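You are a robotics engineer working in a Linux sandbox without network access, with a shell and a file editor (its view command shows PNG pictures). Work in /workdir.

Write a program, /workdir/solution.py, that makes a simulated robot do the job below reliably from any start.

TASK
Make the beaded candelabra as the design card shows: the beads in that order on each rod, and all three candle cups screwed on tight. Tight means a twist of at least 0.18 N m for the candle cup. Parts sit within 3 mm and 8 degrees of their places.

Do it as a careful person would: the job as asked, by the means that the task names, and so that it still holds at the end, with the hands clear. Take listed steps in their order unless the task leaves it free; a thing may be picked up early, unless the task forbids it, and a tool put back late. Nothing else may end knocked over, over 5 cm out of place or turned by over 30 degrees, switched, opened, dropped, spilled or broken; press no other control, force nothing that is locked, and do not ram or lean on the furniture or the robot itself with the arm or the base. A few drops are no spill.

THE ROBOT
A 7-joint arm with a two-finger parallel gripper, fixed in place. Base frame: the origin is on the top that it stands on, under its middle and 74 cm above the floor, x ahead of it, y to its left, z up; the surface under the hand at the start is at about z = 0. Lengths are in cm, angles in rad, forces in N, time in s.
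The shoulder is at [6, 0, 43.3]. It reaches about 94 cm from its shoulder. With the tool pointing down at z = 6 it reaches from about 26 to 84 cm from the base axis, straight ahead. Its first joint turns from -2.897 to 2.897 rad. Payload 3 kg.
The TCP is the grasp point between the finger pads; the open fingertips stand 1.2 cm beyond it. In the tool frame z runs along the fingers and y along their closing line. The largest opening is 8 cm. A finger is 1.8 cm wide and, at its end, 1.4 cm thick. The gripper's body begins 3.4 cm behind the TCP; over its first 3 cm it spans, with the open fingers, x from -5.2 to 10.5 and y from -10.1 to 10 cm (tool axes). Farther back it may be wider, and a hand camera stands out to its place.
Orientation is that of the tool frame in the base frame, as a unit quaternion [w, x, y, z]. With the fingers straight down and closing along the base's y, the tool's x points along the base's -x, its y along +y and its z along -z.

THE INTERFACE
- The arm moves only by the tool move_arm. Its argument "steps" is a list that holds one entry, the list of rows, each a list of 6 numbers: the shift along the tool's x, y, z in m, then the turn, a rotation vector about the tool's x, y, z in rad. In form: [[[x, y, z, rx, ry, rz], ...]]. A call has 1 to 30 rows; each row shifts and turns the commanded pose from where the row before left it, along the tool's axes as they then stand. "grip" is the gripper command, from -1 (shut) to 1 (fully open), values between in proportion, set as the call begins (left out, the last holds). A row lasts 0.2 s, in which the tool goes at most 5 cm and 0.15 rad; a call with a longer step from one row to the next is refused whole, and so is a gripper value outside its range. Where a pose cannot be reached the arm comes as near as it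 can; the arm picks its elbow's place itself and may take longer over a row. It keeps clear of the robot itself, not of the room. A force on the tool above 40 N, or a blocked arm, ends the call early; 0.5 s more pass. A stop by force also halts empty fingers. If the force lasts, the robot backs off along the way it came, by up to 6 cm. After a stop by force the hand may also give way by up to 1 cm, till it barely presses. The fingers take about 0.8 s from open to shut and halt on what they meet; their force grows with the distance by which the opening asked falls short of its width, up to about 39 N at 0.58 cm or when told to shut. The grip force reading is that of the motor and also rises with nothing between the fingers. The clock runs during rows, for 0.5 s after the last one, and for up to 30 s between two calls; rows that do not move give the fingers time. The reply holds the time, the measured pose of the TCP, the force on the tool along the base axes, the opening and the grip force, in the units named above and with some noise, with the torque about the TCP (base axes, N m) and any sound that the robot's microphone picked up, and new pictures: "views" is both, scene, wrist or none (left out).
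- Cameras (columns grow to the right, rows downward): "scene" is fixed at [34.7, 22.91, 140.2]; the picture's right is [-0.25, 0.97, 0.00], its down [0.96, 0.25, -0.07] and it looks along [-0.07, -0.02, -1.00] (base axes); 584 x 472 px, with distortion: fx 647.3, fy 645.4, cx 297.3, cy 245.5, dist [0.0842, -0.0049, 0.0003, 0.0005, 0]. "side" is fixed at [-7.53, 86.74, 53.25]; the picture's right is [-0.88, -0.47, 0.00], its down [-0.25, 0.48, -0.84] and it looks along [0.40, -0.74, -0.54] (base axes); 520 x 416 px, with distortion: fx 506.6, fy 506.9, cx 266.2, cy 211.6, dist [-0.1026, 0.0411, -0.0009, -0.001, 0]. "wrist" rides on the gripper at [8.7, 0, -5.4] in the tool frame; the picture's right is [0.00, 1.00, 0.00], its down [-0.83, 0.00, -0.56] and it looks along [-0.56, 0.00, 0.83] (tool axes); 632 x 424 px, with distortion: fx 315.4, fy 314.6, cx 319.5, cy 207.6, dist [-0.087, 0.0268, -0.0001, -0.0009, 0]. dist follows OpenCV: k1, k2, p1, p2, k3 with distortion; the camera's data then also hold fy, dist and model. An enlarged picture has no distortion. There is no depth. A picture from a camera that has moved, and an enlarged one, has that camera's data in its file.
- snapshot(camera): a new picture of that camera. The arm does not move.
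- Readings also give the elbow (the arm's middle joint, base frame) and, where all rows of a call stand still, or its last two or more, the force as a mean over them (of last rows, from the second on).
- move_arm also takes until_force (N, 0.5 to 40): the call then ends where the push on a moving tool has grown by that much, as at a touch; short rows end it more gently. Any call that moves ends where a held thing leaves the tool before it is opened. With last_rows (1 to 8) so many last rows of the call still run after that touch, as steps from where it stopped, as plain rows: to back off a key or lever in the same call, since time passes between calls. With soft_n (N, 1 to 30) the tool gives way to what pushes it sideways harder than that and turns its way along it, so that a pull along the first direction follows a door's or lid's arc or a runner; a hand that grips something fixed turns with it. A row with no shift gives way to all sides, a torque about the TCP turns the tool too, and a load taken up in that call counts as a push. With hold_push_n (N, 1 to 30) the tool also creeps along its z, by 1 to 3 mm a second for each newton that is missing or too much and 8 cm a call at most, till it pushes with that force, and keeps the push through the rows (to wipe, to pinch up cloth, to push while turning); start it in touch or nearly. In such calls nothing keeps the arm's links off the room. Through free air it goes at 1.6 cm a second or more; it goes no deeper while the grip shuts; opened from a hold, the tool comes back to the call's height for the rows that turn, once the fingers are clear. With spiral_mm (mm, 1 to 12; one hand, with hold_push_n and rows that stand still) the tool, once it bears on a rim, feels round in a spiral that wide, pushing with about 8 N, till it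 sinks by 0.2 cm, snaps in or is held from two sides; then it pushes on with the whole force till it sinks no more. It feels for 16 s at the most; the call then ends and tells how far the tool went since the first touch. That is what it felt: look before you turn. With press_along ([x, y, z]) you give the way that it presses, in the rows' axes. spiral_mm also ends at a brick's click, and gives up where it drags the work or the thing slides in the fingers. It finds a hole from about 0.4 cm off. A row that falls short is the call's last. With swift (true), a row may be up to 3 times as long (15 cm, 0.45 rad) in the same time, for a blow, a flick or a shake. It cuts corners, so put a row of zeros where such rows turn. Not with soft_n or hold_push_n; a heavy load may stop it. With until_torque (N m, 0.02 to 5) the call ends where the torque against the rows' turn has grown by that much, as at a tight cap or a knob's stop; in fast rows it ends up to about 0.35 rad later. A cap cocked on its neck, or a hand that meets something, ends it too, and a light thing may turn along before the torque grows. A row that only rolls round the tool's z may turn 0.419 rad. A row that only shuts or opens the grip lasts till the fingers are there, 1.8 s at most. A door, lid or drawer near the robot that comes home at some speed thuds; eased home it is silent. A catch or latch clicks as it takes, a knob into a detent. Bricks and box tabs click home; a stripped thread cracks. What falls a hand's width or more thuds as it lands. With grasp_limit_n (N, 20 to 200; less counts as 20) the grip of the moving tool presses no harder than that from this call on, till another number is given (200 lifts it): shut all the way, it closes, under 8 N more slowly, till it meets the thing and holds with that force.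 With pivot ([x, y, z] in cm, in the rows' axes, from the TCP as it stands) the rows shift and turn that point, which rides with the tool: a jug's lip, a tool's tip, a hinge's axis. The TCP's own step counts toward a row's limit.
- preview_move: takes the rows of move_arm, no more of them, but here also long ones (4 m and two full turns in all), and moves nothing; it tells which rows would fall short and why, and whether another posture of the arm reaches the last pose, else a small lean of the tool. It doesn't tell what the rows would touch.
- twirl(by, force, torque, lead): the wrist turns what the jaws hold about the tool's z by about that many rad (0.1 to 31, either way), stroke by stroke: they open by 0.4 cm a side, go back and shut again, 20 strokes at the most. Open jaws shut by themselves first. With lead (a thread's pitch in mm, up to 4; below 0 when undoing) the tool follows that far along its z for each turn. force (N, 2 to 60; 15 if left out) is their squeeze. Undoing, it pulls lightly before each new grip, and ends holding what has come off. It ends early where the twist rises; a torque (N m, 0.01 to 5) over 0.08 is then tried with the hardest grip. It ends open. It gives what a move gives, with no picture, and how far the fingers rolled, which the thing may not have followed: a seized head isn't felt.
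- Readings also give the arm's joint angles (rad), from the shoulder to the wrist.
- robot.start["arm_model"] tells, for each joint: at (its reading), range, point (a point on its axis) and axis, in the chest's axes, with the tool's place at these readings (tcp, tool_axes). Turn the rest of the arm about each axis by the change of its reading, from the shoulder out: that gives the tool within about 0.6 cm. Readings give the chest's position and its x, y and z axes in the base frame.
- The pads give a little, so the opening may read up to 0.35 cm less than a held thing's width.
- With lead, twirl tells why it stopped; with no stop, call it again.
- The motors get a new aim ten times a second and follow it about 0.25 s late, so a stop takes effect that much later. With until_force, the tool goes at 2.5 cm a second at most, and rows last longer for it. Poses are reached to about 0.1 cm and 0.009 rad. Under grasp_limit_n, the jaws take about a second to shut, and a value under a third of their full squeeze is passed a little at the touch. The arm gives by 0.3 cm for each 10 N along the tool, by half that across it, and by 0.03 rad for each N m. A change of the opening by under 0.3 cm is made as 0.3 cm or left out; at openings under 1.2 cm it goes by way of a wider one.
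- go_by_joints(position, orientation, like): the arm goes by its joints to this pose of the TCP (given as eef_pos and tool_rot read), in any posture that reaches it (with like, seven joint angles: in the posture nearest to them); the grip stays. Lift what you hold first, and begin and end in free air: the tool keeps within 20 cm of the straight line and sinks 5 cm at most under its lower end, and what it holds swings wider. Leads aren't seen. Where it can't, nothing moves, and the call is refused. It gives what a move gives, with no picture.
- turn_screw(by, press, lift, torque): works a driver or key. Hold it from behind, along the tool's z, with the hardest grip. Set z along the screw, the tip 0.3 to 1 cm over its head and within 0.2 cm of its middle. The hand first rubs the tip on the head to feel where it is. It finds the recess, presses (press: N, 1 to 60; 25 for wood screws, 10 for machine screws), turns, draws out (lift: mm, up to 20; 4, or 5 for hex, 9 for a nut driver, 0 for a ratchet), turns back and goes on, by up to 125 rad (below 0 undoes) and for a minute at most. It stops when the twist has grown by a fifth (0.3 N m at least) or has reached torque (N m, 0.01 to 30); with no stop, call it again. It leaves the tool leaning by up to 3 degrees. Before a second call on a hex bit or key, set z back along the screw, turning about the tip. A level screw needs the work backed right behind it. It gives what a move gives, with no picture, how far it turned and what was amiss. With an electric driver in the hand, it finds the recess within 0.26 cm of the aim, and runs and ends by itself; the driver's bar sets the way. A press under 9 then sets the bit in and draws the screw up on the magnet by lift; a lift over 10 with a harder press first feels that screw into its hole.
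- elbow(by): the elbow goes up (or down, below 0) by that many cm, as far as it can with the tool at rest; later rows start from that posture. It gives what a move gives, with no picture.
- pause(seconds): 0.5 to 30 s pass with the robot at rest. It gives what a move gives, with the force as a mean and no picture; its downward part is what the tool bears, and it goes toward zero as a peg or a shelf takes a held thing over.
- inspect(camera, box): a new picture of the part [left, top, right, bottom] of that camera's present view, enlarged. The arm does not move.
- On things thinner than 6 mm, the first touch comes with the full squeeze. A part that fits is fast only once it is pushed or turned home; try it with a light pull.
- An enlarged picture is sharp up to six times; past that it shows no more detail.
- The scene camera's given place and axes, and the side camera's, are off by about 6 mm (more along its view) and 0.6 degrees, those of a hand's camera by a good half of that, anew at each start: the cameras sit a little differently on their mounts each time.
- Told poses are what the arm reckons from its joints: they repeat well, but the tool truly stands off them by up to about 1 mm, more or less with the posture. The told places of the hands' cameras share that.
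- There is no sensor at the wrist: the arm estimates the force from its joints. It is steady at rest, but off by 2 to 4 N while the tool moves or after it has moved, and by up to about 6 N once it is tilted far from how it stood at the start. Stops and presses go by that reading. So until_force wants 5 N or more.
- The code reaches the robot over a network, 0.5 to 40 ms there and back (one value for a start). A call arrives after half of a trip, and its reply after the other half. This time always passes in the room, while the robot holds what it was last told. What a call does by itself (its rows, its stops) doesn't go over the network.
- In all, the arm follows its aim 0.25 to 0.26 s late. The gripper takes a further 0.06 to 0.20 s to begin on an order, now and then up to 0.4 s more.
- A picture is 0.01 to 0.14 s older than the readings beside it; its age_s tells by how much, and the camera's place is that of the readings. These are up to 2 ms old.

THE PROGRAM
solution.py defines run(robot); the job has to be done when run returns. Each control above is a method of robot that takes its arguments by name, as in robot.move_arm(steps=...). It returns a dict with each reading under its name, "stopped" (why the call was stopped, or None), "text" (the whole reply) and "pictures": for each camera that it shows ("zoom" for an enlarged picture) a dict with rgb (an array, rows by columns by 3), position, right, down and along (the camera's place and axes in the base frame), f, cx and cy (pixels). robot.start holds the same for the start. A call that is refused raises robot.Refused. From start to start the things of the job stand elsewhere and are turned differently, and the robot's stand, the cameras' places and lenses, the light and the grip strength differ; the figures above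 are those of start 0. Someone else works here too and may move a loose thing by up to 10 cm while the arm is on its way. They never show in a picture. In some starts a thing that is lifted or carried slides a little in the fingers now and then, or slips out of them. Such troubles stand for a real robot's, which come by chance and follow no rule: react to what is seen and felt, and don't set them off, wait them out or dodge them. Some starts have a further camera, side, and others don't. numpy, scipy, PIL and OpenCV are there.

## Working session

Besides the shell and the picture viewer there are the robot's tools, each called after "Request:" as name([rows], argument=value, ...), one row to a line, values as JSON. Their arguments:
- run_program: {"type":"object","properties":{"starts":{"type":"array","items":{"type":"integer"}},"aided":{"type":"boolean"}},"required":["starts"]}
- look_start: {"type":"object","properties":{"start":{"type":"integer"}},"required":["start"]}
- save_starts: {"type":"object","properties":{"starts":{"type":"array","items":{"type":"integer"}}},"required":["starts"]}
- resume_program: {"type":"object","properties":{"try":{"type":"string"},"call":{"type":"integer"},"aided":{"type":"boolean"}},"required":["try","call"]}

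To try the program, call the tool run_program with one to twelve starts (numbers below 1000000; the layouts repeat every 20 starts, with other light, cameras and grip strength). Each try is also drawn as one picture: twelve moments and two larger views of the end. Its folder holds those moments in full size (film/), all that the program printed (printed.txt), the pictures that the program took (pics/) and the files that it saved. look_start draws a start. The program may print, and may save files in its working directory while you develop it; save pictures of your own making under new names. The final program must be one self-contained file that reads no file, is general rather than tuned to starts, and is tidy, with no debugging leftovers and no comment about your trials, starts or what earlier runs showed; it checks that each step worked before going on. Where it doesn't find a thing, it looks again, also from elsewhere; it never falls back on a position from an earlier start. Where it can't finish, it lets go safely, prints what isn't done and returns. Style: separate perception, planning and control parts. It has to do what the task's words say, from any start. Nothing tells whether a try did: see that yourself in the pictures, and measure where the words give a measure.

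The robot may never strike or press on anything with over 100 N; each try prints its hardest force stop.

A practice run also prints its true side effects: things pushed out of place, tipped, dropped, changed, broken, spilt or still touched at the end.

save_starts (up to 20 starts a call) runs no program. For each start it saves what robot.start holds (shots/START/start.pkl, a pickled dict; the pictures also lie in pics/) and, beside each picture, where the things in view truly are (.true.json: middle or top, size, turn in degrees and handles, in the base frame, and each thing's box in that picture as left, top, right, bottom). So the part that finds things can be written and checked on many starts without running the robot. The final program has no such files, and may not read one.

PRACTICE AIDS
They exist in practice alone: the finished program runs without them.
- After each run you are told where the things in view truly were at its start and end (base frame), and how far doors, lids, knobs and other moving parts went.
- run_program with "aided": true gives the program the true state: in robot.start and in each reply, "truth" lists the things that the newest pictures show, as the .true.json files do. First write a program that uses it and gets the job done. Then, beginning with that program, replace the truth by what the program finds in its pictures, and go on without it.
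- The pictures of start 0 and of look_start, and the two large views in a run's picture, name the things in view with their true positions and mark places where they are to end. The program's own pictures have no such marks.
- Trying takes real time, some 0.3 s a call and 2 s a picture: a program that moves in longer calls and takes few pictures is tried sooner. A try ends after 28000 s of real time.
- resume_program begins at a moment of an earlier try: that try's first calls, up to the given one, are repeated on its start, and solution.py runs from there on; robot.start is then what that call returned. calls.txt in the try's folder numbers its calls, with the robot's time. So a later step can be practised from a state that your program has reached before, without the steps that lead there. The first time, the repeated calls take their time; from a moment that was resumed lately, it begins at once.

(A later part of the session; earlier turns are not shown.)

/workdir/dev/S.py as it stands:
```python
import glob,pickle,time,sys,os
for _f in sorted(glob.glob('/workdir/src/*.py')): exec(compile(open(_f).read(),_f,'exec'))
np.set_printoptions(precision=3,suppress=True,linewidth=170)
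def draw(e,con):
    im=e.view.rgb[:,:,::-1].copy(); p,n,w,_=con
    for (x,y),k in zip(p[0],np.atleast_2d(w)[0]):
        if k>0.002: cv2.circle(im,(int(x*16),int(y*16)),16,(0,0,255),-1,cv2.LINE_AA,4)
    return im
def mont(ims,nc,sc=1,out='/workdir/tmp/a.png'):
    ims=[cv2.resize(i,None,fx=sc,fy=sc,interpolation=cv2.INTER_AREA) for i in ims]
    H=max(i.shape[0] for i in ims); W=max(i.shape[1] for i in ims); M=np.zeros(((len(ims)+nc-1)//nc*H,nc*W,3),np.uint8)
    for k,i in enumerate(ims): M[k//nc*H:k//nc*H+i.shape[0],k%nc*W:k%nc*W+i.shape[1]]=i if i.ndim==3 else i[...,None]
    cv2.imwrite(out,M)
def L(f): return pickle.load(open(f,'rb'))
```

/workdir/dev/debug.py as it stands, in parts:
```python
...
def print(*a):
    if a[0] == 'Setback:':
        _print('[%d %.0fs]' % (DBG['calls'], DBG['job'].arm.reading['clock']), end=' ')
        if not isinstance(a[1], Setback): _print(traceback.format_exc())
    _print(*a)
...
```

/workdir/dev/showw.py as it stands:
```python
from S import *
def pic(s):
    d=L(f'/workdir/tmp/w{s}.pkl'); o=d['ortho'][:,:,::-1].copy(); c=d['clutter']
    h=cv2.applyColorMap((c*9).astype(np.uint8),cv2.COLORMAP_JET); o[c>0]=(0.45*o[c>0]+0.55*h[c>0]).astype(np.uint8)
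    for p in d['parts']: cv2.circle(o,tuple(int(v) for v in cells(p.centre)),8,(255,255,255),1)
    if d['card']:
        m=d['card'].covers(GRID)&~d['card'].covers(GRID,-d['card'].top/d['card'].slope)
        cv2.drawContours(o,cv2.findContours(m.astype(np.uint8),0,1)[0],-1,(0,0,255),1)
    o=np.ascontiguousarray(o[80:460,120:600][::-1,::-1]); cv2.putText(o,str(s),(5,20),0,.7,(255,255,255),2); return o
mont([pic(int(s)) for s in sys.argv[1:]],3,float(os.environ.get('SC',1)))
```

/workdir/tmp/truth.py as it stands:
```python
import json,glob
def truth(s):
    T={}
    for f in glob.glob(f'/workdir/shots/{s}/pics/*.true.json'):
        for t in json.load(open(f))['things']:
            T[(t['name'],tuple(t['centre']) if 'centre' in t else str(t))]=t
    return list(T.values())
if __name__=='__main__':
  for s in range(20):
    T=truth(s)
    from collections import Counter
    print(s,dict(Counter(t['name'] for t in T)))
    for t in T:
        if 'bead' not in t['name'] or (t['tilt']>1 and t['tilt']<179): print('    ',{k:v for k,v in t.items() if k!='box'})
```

```bash
cd /workdir; for s in 20 21 28 35; do echo == $s; awk '/==== fetch/{if(f)printf "%s",b; b="";f=0} /set_down/{f=1} /plan_grasp|plan_set_down|hold|fit blue n|fetch|plan_thr|Setback/{b=b substr($0,1,150) "\n"}' runs/023_start$s/printed.txt | awk '/fetch/{p=($0~/blue/)} p' | awk '!/plan_grasp/ || !(seen[substr($0,index($0,"]"),26)]++)' | head -34; done; cat tmp/ma.txt | tail -12 | cut -c1-150
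```

```text
== 20
[401 471s] ==== fetch blue
[402 473s] plan_grasp [32.02 -0.52  1.65] yaw 135 pitch -5 roll 0 cost 1.8 q [ 0.5  0.3 -0.7  2.6 -2.6 -0.5  0.1] 0.2s
[411 482s] d047 fit blue n1 c [31.93 -0.6   1.2 ] d [-0.07 -0.1  -0.1 ] ax [ 0.15 -0.99  0.08] sc 1.77/0.94 0.6s
[411 482s] plan_grasp [32.14 -0.5   2.01] yaw 8 pitch 15 roll -5 cost 15.0 q [ 0.1 -0.1 -0.1  3.  -0.3  0.6  0.1] 0.2s
[419 495s] d048 fit blue n2 c [31.96 -0.65  1.25] d [ 0.02 -0.05  0.06] ax [ 0.14 -0.99  0.07] sc 1.41/0.74 0.7s
[419 495s] plan_grasp [32.17 -0.56  2.03] yaw 8 pitch 15 roll -4 cost 13.3 q [ 0.2 -0.1 -0.2  3.  -0.3  0.6  0.1] 0.1s
[428 506s] d049 fit blue n1 c [32.17 -0.45 17.73] d [ 0.29  0.13 -0.48] ax [-0.26  0.92  0.31] sc 1.10/1.09 0.4s
[428 506s] hold [-0.33  0.12  1.23] [ 0.22  0.92 -0.33] was [0.06 0.   0.86] [-0.01  1.   -0.  ] gap 2.59
[428 506s] plan_set_down [ 40.04 -10.4    3.17] yaw -105 pitch -12 roll 0 cost 11.8 q [ 1.3  0.2 -1.4  2.9 -0.   0.3  1.7] 0.1s
[431 510s] plan_set_down [ 39.27 -11.12   3.07] yaw -0 pitch -20 roll 0 cost 12.1 q [ 0.3  0.1 -0.4  2.7  2.   0.1 -2.1] 0.2s
[444 532s] plan_grasp [ 40.01 -11.06   2.45] yaw -110 pitch 0 roll 0 cost 0.5 q [-0.2  0.  -0.2  2.9  0.   0.3  1.6] 0.0s
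[454 542s] d050 fit blue n1 c [ 40.67 -11.08   1.83] d [ 0.66 -0.02 -0.27] ax [ 0.05 -1.    0.07] sc 1.48/1.05 0.6s
[454 542s] plan_grasp [ 40.81 -10.97   2.72] yaw 3 pitch 10 roll -4 cost 11.3 q [ 0.   0.1 -0.3  2.7 -0.2  0.5 -0.1] 0.1s
[462 554s] d051 fit blue n2 c [ 40.68 -10.97   1.97] d [-0.    0.05 -0.01] ax [ 0.05 -1.    0.08] sc 1.34/0.89 0.7s
[471 566s] d052 fit blue n1 c [ 41.03 -10.86  17.91] d [ 0.38  0.08 -0.56] ax [ 0.24 -0.9  -0.35] sc 1.18/1.06 0.4s
[471 566s] hold [-0.5   0.09  1.18] [ 0.27  0.88 -0.38] was [-0.04  0.    0.75] [-0. -1. -0.] gap 2.59
[471 566s] plan_set_down [ 40.11 -10.25   3.1 ] yaw -105 pitch -12 roll 0 cost 11.8 q [ 1.3  0.2 -1.4  2.9 -0.   0.3  1.7] 0.1s
[483 587s] plan_grasp [ 40.02 -11.06   2.45] yaw -110 pitch 0 roll 0 cost 0.3 q [-0.2  0.  -0.2  2.9  0.   0.3  1.6] 0.0s
[487 589s] d053 fit blue n1 c [ 39.75 -12.05   1.73] d [-0.26 -0.98 -0.37] ax [-0.97  0.21  0.14] sc 1.02/0.86 0.5s
[487 589s] plan_grasp [ 39.54 -11.89   2.69] yaw -12 pitch -20 roll 0 cost 9.9 q [ 0.5  0.1 -0.6  2.7  2.2  0.  -2. ] 0.1s
[497 605s] d054 fit blue n2 c [ 39.8  -11.93   1.98] d [ 0.01  0.02 -0.01] ax [-0.97  0.2   0.14] sc 1.61/0.83 0.6s
[506 617s] d055 fit blue n1 c [ 39.89 -11.9   18.32] d [ 0.15  0.04 -0.16] ax [-0.97  0.2   0.11] sc 1.86/1.08 0.4s
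[506 617s] hold [0.05 0.06 0.78] [ 0.89 -0.01 -0.45] was [0.01 0.   0.71] [ 0.88 -0.   -0.47] gap 2.27
[506 617s] plan_set_down [ 53.94 -19.61   1.96] yaw -90 pitch 48 roll 0 cost 5.3 q [-0.6  0.6  0.1  2.   0.7  1.2  0.5] 0.1s
[517 641s] plan_grasp [ 54.05 -18.98   1.65] yaw 40 pitch 0 roll 0 cost 0.3 q [-0.4  0.3  0.   2.3 -0.   0.5 -1.1] 0.0s
[524 647s] d056 fit blue n1 c [ 53.99 -19.32   1.28] d [-0.06 -0.34 -0.02] ax [-0.01  0.    1.  ] sc 1.76/1.07 0.5s
[524 647s] plan_grasp [ 53.98 -19.32   1.65] yaw 40 pitch 0 roll 0 cost 0.1 q [-0.3  0.3 -0.   2.3  0.   0.5 -1.1] 0.0s
[528 654s] d057 fit blue n2 c [ 53.98 -19.31   1.22] d [ 0.    0.01 -0.08] ax [-0.01 -0.    1.  ] sc 1.83/0.86 0.7s
[528 654s] plan_grasp [ 53.95 -19.34   1.63] yaw 40 pitch 0 roll 0 cost 0.1 q [-0.3  0.3 -0.   2.3  0.   0.5 -1.1] 0.0s
[537 665s] d058 fit blue n1 c [ 53.89 -19.23  18.65] d [ 0.    0.09 -0.11] ax [-0.   -0.01  1.  ] sc 1.89/0.92 0.4s
[537 665s] hold [-0.02  0.09  0.38] [ 0.01 -0.   -1.  ] was [-0.04  0.    0.35] [ 0.  0. -1.] gap 2.3
[537 665s] plan_threading [31.82 21.25  9.48] yaw 30 pitch 1 roll -0 cost 0.4 q [ 0.4 -0.   0.3  2.9  0.   0.3  0.2] 0.0s
[549 680s] d061 fit blue n1 c [32.59 20.2  15.45] d [ 0.04  0.03 -0.08] ax [-0. -0.  1.] sc 1.70/0.75 0.4s
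[549 680s] hold [-0.02  0.1   0.42] [ 0.01 -0.   -1.  ] was [-0.02  0.09  0.38] [ 0.01 -0.   -1.  ] gap 2.3
== 21
[166 172s] ==== fetch blue
[167 174s] plan_grasp [34.01 -2.97  1.65] yaw 65 pitch 5 roll 0 cost 1.6 q [ 1.  -0.4 -1.4  3.  -1.1  0.5 -0.4] 0.2s
[170 176s] plan_grasp [34.   -3.    1.65] yaw 115 pitch 0 roll 0 cost 1.6 q [ 0.6  0.3 -0.8  2.6 -2.6 -0.4  0.4] 0.2s
[178 183s] d016 fit blue n1 c [33.89 -3.17  1.19] d [-0.11 -0.17 -0.11] ax [-0.07 -1.   -0.06] sc 1.36/0.77 0.5s
[178 183s] plan_grasp [33.89 -3.17  1.54] yaw 86 pitch -0 roll 0 cost 14.5 q [ 0.6  0.3 -0.9  2.6 -2.6 -0.4  0.9] 0.2s
[184 192s] d017 fit blue n2 c [33.88 -3.18  1.23] d [-0.01 -0.01  0.04] ax [0.08 0.99 0.07] sc 1.67/0.76 0.7s
[184 192s] plan_grasp [33.88 -3.16  1.55] yaw 85 pitch 0 roll -0 cost 13.1 q [ 0.6  0.3 -0.9  2.6 -2.6 -0.4  0.9] 0.2s
[193 203s] d018 fit blue n1 c [33.79 -3.25 18.76] d [ 0.04 -0.11  0.  ] ax [0.07 0.99 0.08] sc 2.13/1.46 0.4s
[193 203s] hold [-0.02 -0.03  0.39] [-1.    0.01 -0.08] was [-0.03  0.    0.4 ] [-1.   -0.   -0.07] gap 2.25
[193 203s] plan_set_down [ 40.   -23.04   2.38] yaw -150 pitch 5 roll 0 cost 10.3 q [-0.6  0.1  0.1  2.7  0.3  0.3  1.8] 0.1s
[206 225s] plan_grasp [ 39.95 -23.04   2.45] yaw 5 pitch 0 roll 0 cost 0.2 q [-0.7  0.1  0.1  2.7 -0.   0.3 -0.7] 0.0s
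[215 233s] d019 fit blue n1 c [ 40.29 -22.88   2.08] d [ 0.34  0.15 -0.02] ax [-0.86 -0.5   0.09] sc 2.06/1.14 0.6s
[215 233s] plan_grasp [ 40.69 -22.67   2.73] yaw -150 pitch -30 roll 0 cost 11.6 q [-1.3  0.4  0.8  2.4 -0.8  1.  -3.5] 0.1s
[224 248s] d020 fit blue n2 c [ 40.31 -22.94   2.1 ] d [-0.02 -0.06  0.1 ] ax [-0.86 -0.5   0.08] sc 2.08/0.95 0.7s
[224 248s] plan_grasp [ 40.66 -22.73   2.81] yaw -150 pitch -30 roll -0 cost 9.7 q [-1.5  0.5  1.1  2.4 -1.   1.2 -3.4] 0.1s
[233 259s] d021 fit blue n1 c [ 40.14 -23.03  18.28] d [-0.01 -0.08 -0.14] ax [ 0.86  0.5  -0.05] sc 1.89/1.31 0.4s
[233 259s] hold [-0.03  0.05  0.98] [ 0.89 -0.   -0.46] was [-0.06  0.    0.87] [ 0.9  -0.   -0.43] gap 2.23
[233 259s] plan_set_down [ 40.7  -23.24   2.9 ] yaw -15 pitch 50 roll 0 cost 2.6 q [-0.5  0.5 -0.   2.  -0.2  1.4 -0.1] 0.1s
[247 282s] plan_grasp [ 40.   -22.99   2.45] yaw 5 pitch 0 roll 0 cost 0.2 q [-0.7  0.1  0.1  2.7 -0.   0.3 -0.7] 0.0s
[254 287s] d022 fit blue n1 c [ 40.4  -23.08   2.16] d [ 0.4  -0.09  0.06] ax [-0.03  0.01  1.  ] sc 1.93/1.07 0.6s
[254 287s] plan_grasp [ 40.43 -23.08   2.45] yaw 5 pitch 0 roll 0 cost 0.1 q [-0.6  0.1  0.   2.7 -0.   0.3 -0.7] 0.0s
[258 294s] d023 fit blue n2 c [ 40.4  -23.06   2.17] d [-0.03  0.01  0.07] ax [-0.02  0.    1.  ] sc 1.97/0.82 0.7s
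[258 294s] plan_grasp [ 40.44 -23.06   2.47] yaw 5 pitch 0 roll 0 cost 0.1 q [-0.6  0.1  0.   2.7 -0.   0.3 -0.7] 0.0s
[267 305s] d024 fit blue n1 c [ 40.36 -23.01  18.68] d [-0.02  0.03 -0.02] ax [-0. -0.  1.] sc 1.84/0.92 0.4s
[267 305s] hold [-0.01  0.04  0.39] [ 0.01  0.   -1.  ] was [-0.07  0.    0.39] [ 0.    0.01 -1.  ] gap 2.3
[267 305s] plan_threading [36.96  6.13  9.49] yaw 52 pitch 0 roll 0 cost 0.4 q [ 0.2 -0.1  0.   3.  -0.   0.2 -0.7] 0.0s
[279 315s] d027 fit blue n1 c [38.15  5.25 15.51] d [ 0.04 -0.01  0.03] ax [-0. -0.  1.] sc 1.82/0.94 0.4s
[279 315s] hold [-0.03  0.    0.36] [ 0.01 -0.   -1.  ] was [-0.01  0.04  0.39] [ 0.01  0.   -1.  ] gap 2.3
[288 327s] d028 fit blue n1 c [36.93  6.08  7.33] d [ 0.01 -0.07  0.03] ax [-0.01 -0.01  1.  ] sc 1.49/0.00 0.2s
== 28
[445 489s] ==== fetch blue
[446 490s] plan_grasp [35.71 28.45  2.05] yaw 50 pitch -5 roll 0 cost 1.9 q [ 0.7  0.1  0.   2.7  0.   0.2 -0.1] 0.3s
[455 500s] d048 fit blue n1 c [35.94 28.65  1.25] d [ 0.19  0.15 -0.05] ax [0.69 0.72 0.08] sc 1.61/1.23 0.5s
[455 500s] plan_grasp [35.9  28.62  2.04] yaw 46 pitch -5 roll 0 cost 13.7 q [ 0.7  0.1  0.   2.7 -0.   0.2 -0. ] 0.2s
[459 507s] d049 fit blue n2 c [35.96 28.68  1.16] d [ 0.    0.01 -0.03] ax [0.69 0.72 0.07] sc 1.90/1.09 0.7s
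[459 507s] plan_grasp [35.91 28.63  1.77] yaw 46 pitch -5 roll -0 cost 13.7 q [ 0.7  0.1  0.   2.7 -0.   0.2 -0. ] 0.2s
[468 519s] d050 fit blue n1 c [35.94 28.71 18.34] d [ 0.09  0.11 -0.18] ax [-0.67 -0.74 -0.02] sc 1.92/1.39 0.4s
[468 519s] hold [0.02 0.02 0.64] [ 1.   -0.04 -0.07] was [-0.02  0.    0.57] [ 1.    0.   -0.02] gap 2.25
[468 519s] plan_set_down [38.02 16.96  1.83] yaw 90 pitch -5 roll 0 cost 10.5 q [ 0.6  0.  -0.1  2.9  0.4  0.2 -1.4] 0.1s
[479 537s] plan_grasp [38.01 17.02  1.65] yaw -175 pitch 0 roll 0 cost 0.2 q [ 0.4  0.   0.1  2.8 -0.   0.3 -2.7] 0.0s
[486 543s] d051 fit blue n1 c [37.98 17.08  0.88] d [-0.03  0.06 -0.42] ax [ 0.03 -0.99  0.11] sc 1.04/0.81 0.6s
[486 543s] plan_grasp [38.02 17.17  1.92] yaw -178 pitch 5 roll 7 cost 11.5 q [ 0.9  0.  -0.4  2.8 -0.5  0.3 -2.3] 0.1s
[490 550s] d052 fit blue n2 c [38.06 17.08  1.17] d [-0.04 -0.01 -0.01] ax [0.05 1.   0.03] sc 1.01/0.99 0.7s
[490 550s] plan_grasp [38.01 17.07  1.78] yaw 177 pitch 5 roll -2 cost 12.6 q [ 0.6  0.  -0.1  2.9 -0.1  0.1 -2.5] 0.2s
[499 563s] d053 fit blue n1 c [37.63 17.1  18.08] d [-0.53  0.06 -0.48] ax [-0.27 -0.88 -0.4 ] sc 1.25/1.22 0.4s
[499 563s] hold [-0.42 -0.05  0.92] [ 0.25 -0.9  -0.36] was [-0.    0.    0.49] [-0.  1. -0.] gap 2.59
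[499 563s] plan_set_down [ 53.38 -14.59   2.72] yaw -30 pitch -22 roll 0 cost 11.8 q [ 0.1  0.3 -0.4  2.6  0.  -0.2  0.3] 0.1s
[512 585s] plan_grasp [ 54.45 -15.11   2.45] yaw 105 pitch 0 roll 0 cost 0.2 q [-0.3  0.3 -0.   2.4  0.   0.5 -2.2] 0.0s
[520 592s] d054 fit blue n1 c [ 53.5  -14.53   2.02] d [-0.95  0.58 -0.08] ax [-0.44 -0.9  -0.07] sc 1.35/1.01 0.5s
[520 592s] plan_grasp [ 53.19 -15.15   2.48] yaw -116 pitch 55 roll 0 cost 8.4 q [-0.8  0.4  0.2  2.3  1.1  1.   0.5] 0.1s
[529 608s] d055 fit blue n2 c [ 53.55 -14.53   1.93] d [ 0.05 -0.01 -0.06] ax [-0.46 -0.89 -0.04] sc 1.29/0.79 0.6s
[529 608s] plan_grasp [ 53.22 -15.15   2.46] yaw -118 pitch 55 roll 0 cost 6.1 q [-0.8  0.4  0.2  2.3  1.1  1.   0.5] 0.0s
[538 619s] d056 fit blue n1 c [ 53.59 -14.57  18.49] d [ 0.09 -0.02 -0.09] ax [-0.46 -0.87 -0.19] sc 1.25/1.17 0.4s
[538 619s] hold [-0.01  0.05  0.88] [-0.72 -0.   -0.7 ] was [-0.02  0.    0.86] [-0.6 -0.  -0.8] gap 2.26
[538 619s] plan_set_down [ 53.84 -14.61   3.06] yaw -75 pitch -28 roll 0 cost 4.2 q [ 0.8  0.6 -1.   2.5 -0.   0.1  1.3] 0.1s
[549 642s] plan_grasp [ 54.18 -14.99   2.45] yaw 105 pitch 0 roll 0 cost 0.3 q [-0.3  0.3 -0.   2.4  0.   0.4 -2.2] 0.0s
[559 653s] d057 fit blue n1 c [ 54.08 -14.73   2.17] d [-0.11  0.26  0.07] ax [-0.01 -0.01  1.  ] sc 2.04/0.89 0.5s
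[559 653s] plan_grasp [ 54.07 -14.7    2.45] yaw 105 pitch 0 roll 0 cost 0.1 q [-0.3  0.3  0.   2.4 -0.   0.4 -2.1] 0.0s
[563 660s] d058 fit blue n2 c [ 54.07 -14.67   2.14] d [-0.    0.03  0.03] ax [-0.   -0.04  1.  ] sc 2.05/0.75 0.7s
[563 660s] plan_grasp [ 54.06 -14.65   2.46] yaw 105 pitch 0 roll 0 cost 0.1 q [-0.3  0.3  0.   2.4 -0.   0.4 -2.1] 0.0s
[572 672s] d059 fit blue n1 c [ 54.06 -14.64  18.7 ] d [ 0.07 -0.03 -0.04] ax [-0. -0.  1.] sc 1.91/0.92 0.4s
[572 672s] hold [ 0.04 -0.04  0.42] [ 0. -0. -1.] was [0.01 0.   0.4 ] [-0. -0. -1.] gap 2.26
[572 672s] plan_threading [47.51  7.04  9.52] yaw 0 pitch 0 roll -0 cost 0.2 q [ 0.2  0.1 -0.   2.7  0.   0.3  0.2] 0.0s
[585 685s] d062 fit blue n1 c [47.63  5.56 15.52] d [0.01 0.09 0.03] ax [-0.   -0.01  1.  ] sc 1.89/0.86 0.4s
== 35
[877 1009s] ==== fetch blue
[878 1010s] plan_grasp [-1.5  30.25  1.65] yaw -105 pitch 0 roll 0 cost 1.0 q [ 1.8 -0.1  0.   3.   0.   0.2 -2.6] 0.0s
[887 1021s] d093 fit blue n1 c [-1.45 30.14  1.19] d [ 0.05 -0.11 -0.11] ax [-0.36  0.93 -0.06] sc 1.39/1.00 0.5s
[887 1021s] plan_grasp [-1.55 30.23  1.92] yaw -68 pitch -10 roll 5 cost 14.1 q [ 2.  -0.  -0.2  2.9 -0.3  0.5 -3. ] 0.1s
[893 1030s] d094 fit blue n2 c [-1.44 30.15  1.22] d [0.01 0.01 0.03] ax [ 0.36 -0.93  0.06] sc 1.68/0.93 0.6s
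[893 1030s] plan_grasp [-1.56 30.25  2.03] yaw -68 pitch -10 roll 5 cost 12.5 q [ 2.  -0.  -0.2  2.9 -0.3  0.5 -3. ] 0.1s
[902 1042s] d095 fit blue n1 c [-1.47 29.94 18.01] d [ 0.06 -0.1  -0.16] ax [-0.38  0.92 -0.04] sc 1.79/1.13 0.4s
[902 1042s] hold [ 0.03 -0.03  1.05] [ 0.99 -0.02 -0.14] was [-0.01  0.    0.95] [ 0.99  0.   -0.11] gap 2.21
[902 1042s] plan_set_down [-0.03 36.89  3.03] yaw 90 pitch -7 roll 0 cost 9.5 q [ 1.8  0.1 -0.1  2.9 -0.2  0.1  0.3] 0.1s
[916 1066s] plan_grasp [-0.06 36.98  2.45] yaw 80 pitch 0 roll 0 cost 0.2 q [ 1.7  0.1  0.1  2.8 -0.   0.3  0.3] 0.0s
[920 1068s] d096 fit blue n1 c [ 0.74 37.07  2.04] d [ 0.8   0.08 -0.06] ax [-0.01 -1.    0.09] sc 2.18/1.30 0.5s
[920 1068s] plan_grasp [ 0.58 36.87  2.97] yaw -90 pitch 44 roll 10 cost 11.0 q [ 1.8  0.1 -0.1  2.8 -2.6  0.5 -0.4] 0.1s
[929 1082s] d097 fit blue n2 c [ 0.81 37.11  1.94] d [ 0.06  0.03 -0.05] ax [-0.02 -1.    0.08] sc 1.75/0.84 0.6s
[929 1082s] plan_grasp [ 0.81 37.27  2.41] yaw 89 pitch -20 roll 0 cost 11.1 q [ 2.4  0.2 -0.5  2.6  2.3 -0.1 -1.9] 0.1s
[949 1113s] d098 fit blue n2 c [ 0.79 37.11  1.91] d [-0.01 -0.   -0.06] ax [-0.02 -0.99  0.12] sc 1.54/0.96 0.7s
[949 1113s] plan_grasp [ 0.72 36.72  2.74] yaw -91 pitch 45 roll 5 cost 10.9 q [ 1.6  0.1  0.1  2.8 -2.7  0.5 -0.3] 0.1s
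[958 1138s] d099 fit blue n2 c [ 0.79 37.14  1.89] d [-0.    0.03 -0.04] ax [-0.02 -0.99  0.12] sc 1.59/0.92 0.7s
[958 1138s] plan_grasp [ 0.62 36.92  2.89] yaw -90 pitch 44 roll 10 cost 9.9 q [ 1.8  0.1 -0.   2.8 -2.6  0.5 -0.4] 0.1s
[967 1149s] d100 fit blue n1 c [ 0.5  37.11 18.13] d [-0.05 -0.   -0.04] ax [ 0.02 -1.   -0.  ] sc 1.27/1.08 0.5s
[967 1149s] hold [-0.52 -0.04  0.86] [-0.71  0.02 -0.7 ] was [-0.52  0.    0.87] [-0.61  0.01 -0.79] gap 2.28
[967 1149s] plan_set_down [ 5.24 36.6   2.8 ] yaw 30 pitch -28 roll 0 cost 5.0 q [ 2.3  0.4 -0.3  2.5  2.1 -0.4 -0.6] 0.1s
[975 1162s] plan_set_down [ 6.58 36.36  2.8 ] yaw 135 pitch -28 roll 0 cost 4.8 q [ 1.2  0.1  0.4  2.8  1.8  0.4 -2.5] 0.1s
[987 1182s] plan_grasp [ 5.98 37.01  2.45] yaw 55 pitch 0 roll 0 cost 0.4 q [ 1.4  0.   0.2  2.8 -0.   0.3  0.6] 0.0s
[996 1191s] d101 fit blue n1 c [ 6.18 36.73  2.12] d [ 0.2  -0.28  0.02] ax [-0.04 -0.    1.  ] sc 2.04/1.38 0.5s
[996 1191s] plan_grasp [ 6.18 36.74  2.45] yaw 55 pitch 0 roll 0 cost 0.3 q [ 1.8  0.  -0.2  2.8  0.   0.3  0.6] 0.0s
[1000 1198s] d102 fit blue n2 c [ 6.15 36.72  2.17] d [-0.03 -0.02  0.07] ax [-0.03 -0.    1.  ] sc 2.06/1.01 0.6s
[1000 1198s] plan_grasp [ 6.17 36.75  2.47] yaw 55 pitch 0 roll 0 cost 0.3 q [ 1.8  0.  -0.2  2.8  0.   0.3  0.6] 0.0s
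[1009 1209s] d103 fit blue n1 c [ 6.12 36.69 18.64] d [-0.03  0.05 -0.  ] ax [-0.   -0.01  1.  ] sc 1.89/0.83 0.4s
[1009 1209s] hold [0.01 0.03 0.42] [ 0.01 -0.   -1.  ] was [0.01 0.   0.45] [ 0.01  0.   -1.  ] gap 2.28
[1009 1209s] plan_threading [25.13 14.61 14.22] yaw 143 pitch 1 roll -0 cost 2.3 q [ 2.1  0.3 -1.6  2.7 -2.6 -0.5  0.6] 0.1s
[1023 1221s] d106 fit blue n1 c [25.75 15.86 20.12] d [-0.11  0.   -0.03] ax [0.   0.01 1.  ] sc 2.05/1.01 0.4s
[1023 1221s] hold [-0.02  0.1   0.41] [ 0.   -0.01 -1.  ] was [0.01 0.03 0.42] [ 0.01 -0.   -1.  ] gap 2.28
[1032 1233s] d107 fit blue n1 c [25.07 14.67  8.37] d [ 0.04 -0.02 -0.03] ax [0.   0.01 1.  ] sc 1.40/0.00 0.1s
Setback: the blue part cannot be held so that it goes on the second outer rod
8 left ['the cup of the first outer rod is not on', 'the middle rod lacks the beads gold, green, purple, blue, purple, green, gold', 'the cup of the m
=== layout 9
   plan_grasp [ 26.  -25.9   1.5] yaw -95 pitch -20 roll 0 cost 11.3 [ 0.2  0.3 -0.7  2.7  2.2 -0.2 -1.1] 0.8s
   plan_grasp [ 26.  -25.9   1.5] yaw -95 pitch -20 roll 0 cost 11.1 [ 0.2  0.3 -0.7  2.7  2.2 -0.2 -1.1] 0.8s
   plan_grasp [ 26.  -25.9   1.5] yaw -95 pitch -20 roll 0 cost 11.1 [ 0.2  0.3 -0.7  2.7  2.2 -0.2 -1.1] 0.8s
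9 left [] calls 1176 sim 1297 cpu 22 [26. 26. 26.]
=== layout 10
   plan_grasp [ 29.2 -34.8   2.3] yaw -105 pitch -25 roll 0 cost 10.5 [ 0.3  0.4 -1.1  2.8  0.  -0.1  1.1] 0.4s
   plan_grasp [ 29.2 -34.8   2.3] yaw -105 pitch -25 roll 0 cost 10.4 [ 0.3  0.4 -1.1  2.8  0.  -0.1  1.1] 0.4s
   plan_grasp [ 29.2 -34.8   2.3] yaw -105 pitch -25 roll 0 cost 10.4 [ 0.3  0.4 -1.1  2.8  0.  -0.1  1.1] 0.4s
10 left [] calls 1183 sim 1321 cpu 16 [26. 26. 26.]
```

```bash
cd /workdir; python3 - <<'E'
import sys; sys.path.insert(0,'tmp'); sys.path.insert(0,'dev')
from truth import truth
from S import *
ims=[]
for s in (13,14,16,17,18,19):
  T=truth(s); print(s,len(T))
  for t in T:
    if 'bead' not in t['name'] or 1<t['tilt']<179: print('  ',{k:v for k,v in t.items() if k not in('box','size')})
E
cd dev; SC=1.1 python3 showw.py 13 14 16 17 18 19; ls ../shots/17/pics ../shots/18/pics
```

```text
13 16
   {'name': 'candelabra base', 'centre': [33.5, 13.5, 7.5], 'yaw': -90.0, 'tilt': 0, 'foot_top_z': [0.0, 15.1]}
   {'name': 'spacer bead', 'centre': [27.9, 30.1, 0.9], 'yaw': -69.0, 'tilt': 34, 'foot_top_z': [-0.3, 2.1]}
   {'name': 'round bead', 'centre': [45.2, 49.5, 1.4], 'yaw': 50.0, 'tilt': 13, 'foot_top_z': [-0.3, 3.1]}
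   {'name': 'disc bead', 'centre': [24.2, -3.0, 0.9], 'yaw': -1.0, 'tilt': 13, 'foot_top_z': [-0.1, 1.8]}
14 16
   {'name': 'candelabra base', 'centre': [29.7, 17.1, 7.5], 'yaw': -47.0, 'tilt': 0, 'foot_top_z': [0.0, 15.1]}
   {'name': 'spacer bead', 'centre': [22.5, -22.7, 0.9], 'yaw': 122.0, 'tilt': 29, 'foot_top_z': [-0.3, 2.0]}
   {'name': 'disc bead', 'centre': [26.8, -3.4, 1.2], 'yaw': 139.0, 'tilt': 33, 'foot_top_z': [-0.5, 2.9]}
16 16
   {'name': 'candelabra base', 'centre': [32.6, 13.0, 7.5], 'yaw': -84.0, 'tilt': 0, 'foot_top_z': [0.0, 15.1]}
   {'name': 'spacer bead', 'centre': [26.6, 30.1, 0.9], 'yaw': 71.0, 'tilt': 38, 'foot_top_z': [-0.3, 2.1]}
   {'name': 'round bead', 'centre': [51.4, -12.9, 1.5], 'yaw': 54.0, 'tilt': 53, 'foot_top_z': [-0.7, 3.7]}
   {'name': 'spacer bead', 'centre': [33.2, -24.8, 0.9], 'yaw': 141.0, 'tilt': 36, 'foot_top_z': [-0.4, 2.2]}
   {'name': 'round bead', 'centre': [25.6, 56.8, 1.5], 'yaw': -49.0, 'tilt': 128, 'foot_top_z': [-1.0, 3.9]}
17 0
18 16
   {'name': 'candelabra base', 'centre': [40.5, 1.2, 7.5], 'yaw': -36.0, 'tilt': 0, 'foot_top_z': [0.0, 15.1]}
19 16
   {'name': 'candelabra base', 'centre': [36.4, 3.7, 7.5], 'yaw': -90.0, 'tilt': 0, 'foot_top_z': [0.0, 15.1]}
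   {'name': 'round bead', 'centre': [23.0, 42.8, 1.3], 'yaw': 2.0, 'tilt': 6, 'foot_top_z': [-0.1, 2.8]}
   {'name': 'disc bead', 'centre': [42.7, -12.3, 0.9], 'yaw': -157.0, 'tilt': 15, 'foot_top_z': [-0.2, 1.9]}
   {'name': 'disc bead', 'centre': [33.5, -13.0, 1.0], 'yaw': 30.0, 'tilt': 23, 'foot_top_z': [-0.3, 2.4]}
../shots/17/pics:
000_scene.json
000_scene.png
000_side.json
000_side.png
000_wrist.json
000_wrist.png

../shots/18/pics:
000_scene.json
000_scene.png
000_scene.true.json
000_side.json
000_side.png
000_side.true.json
000_wrist.json
000_wrist.png
000_wrist.true.json
```

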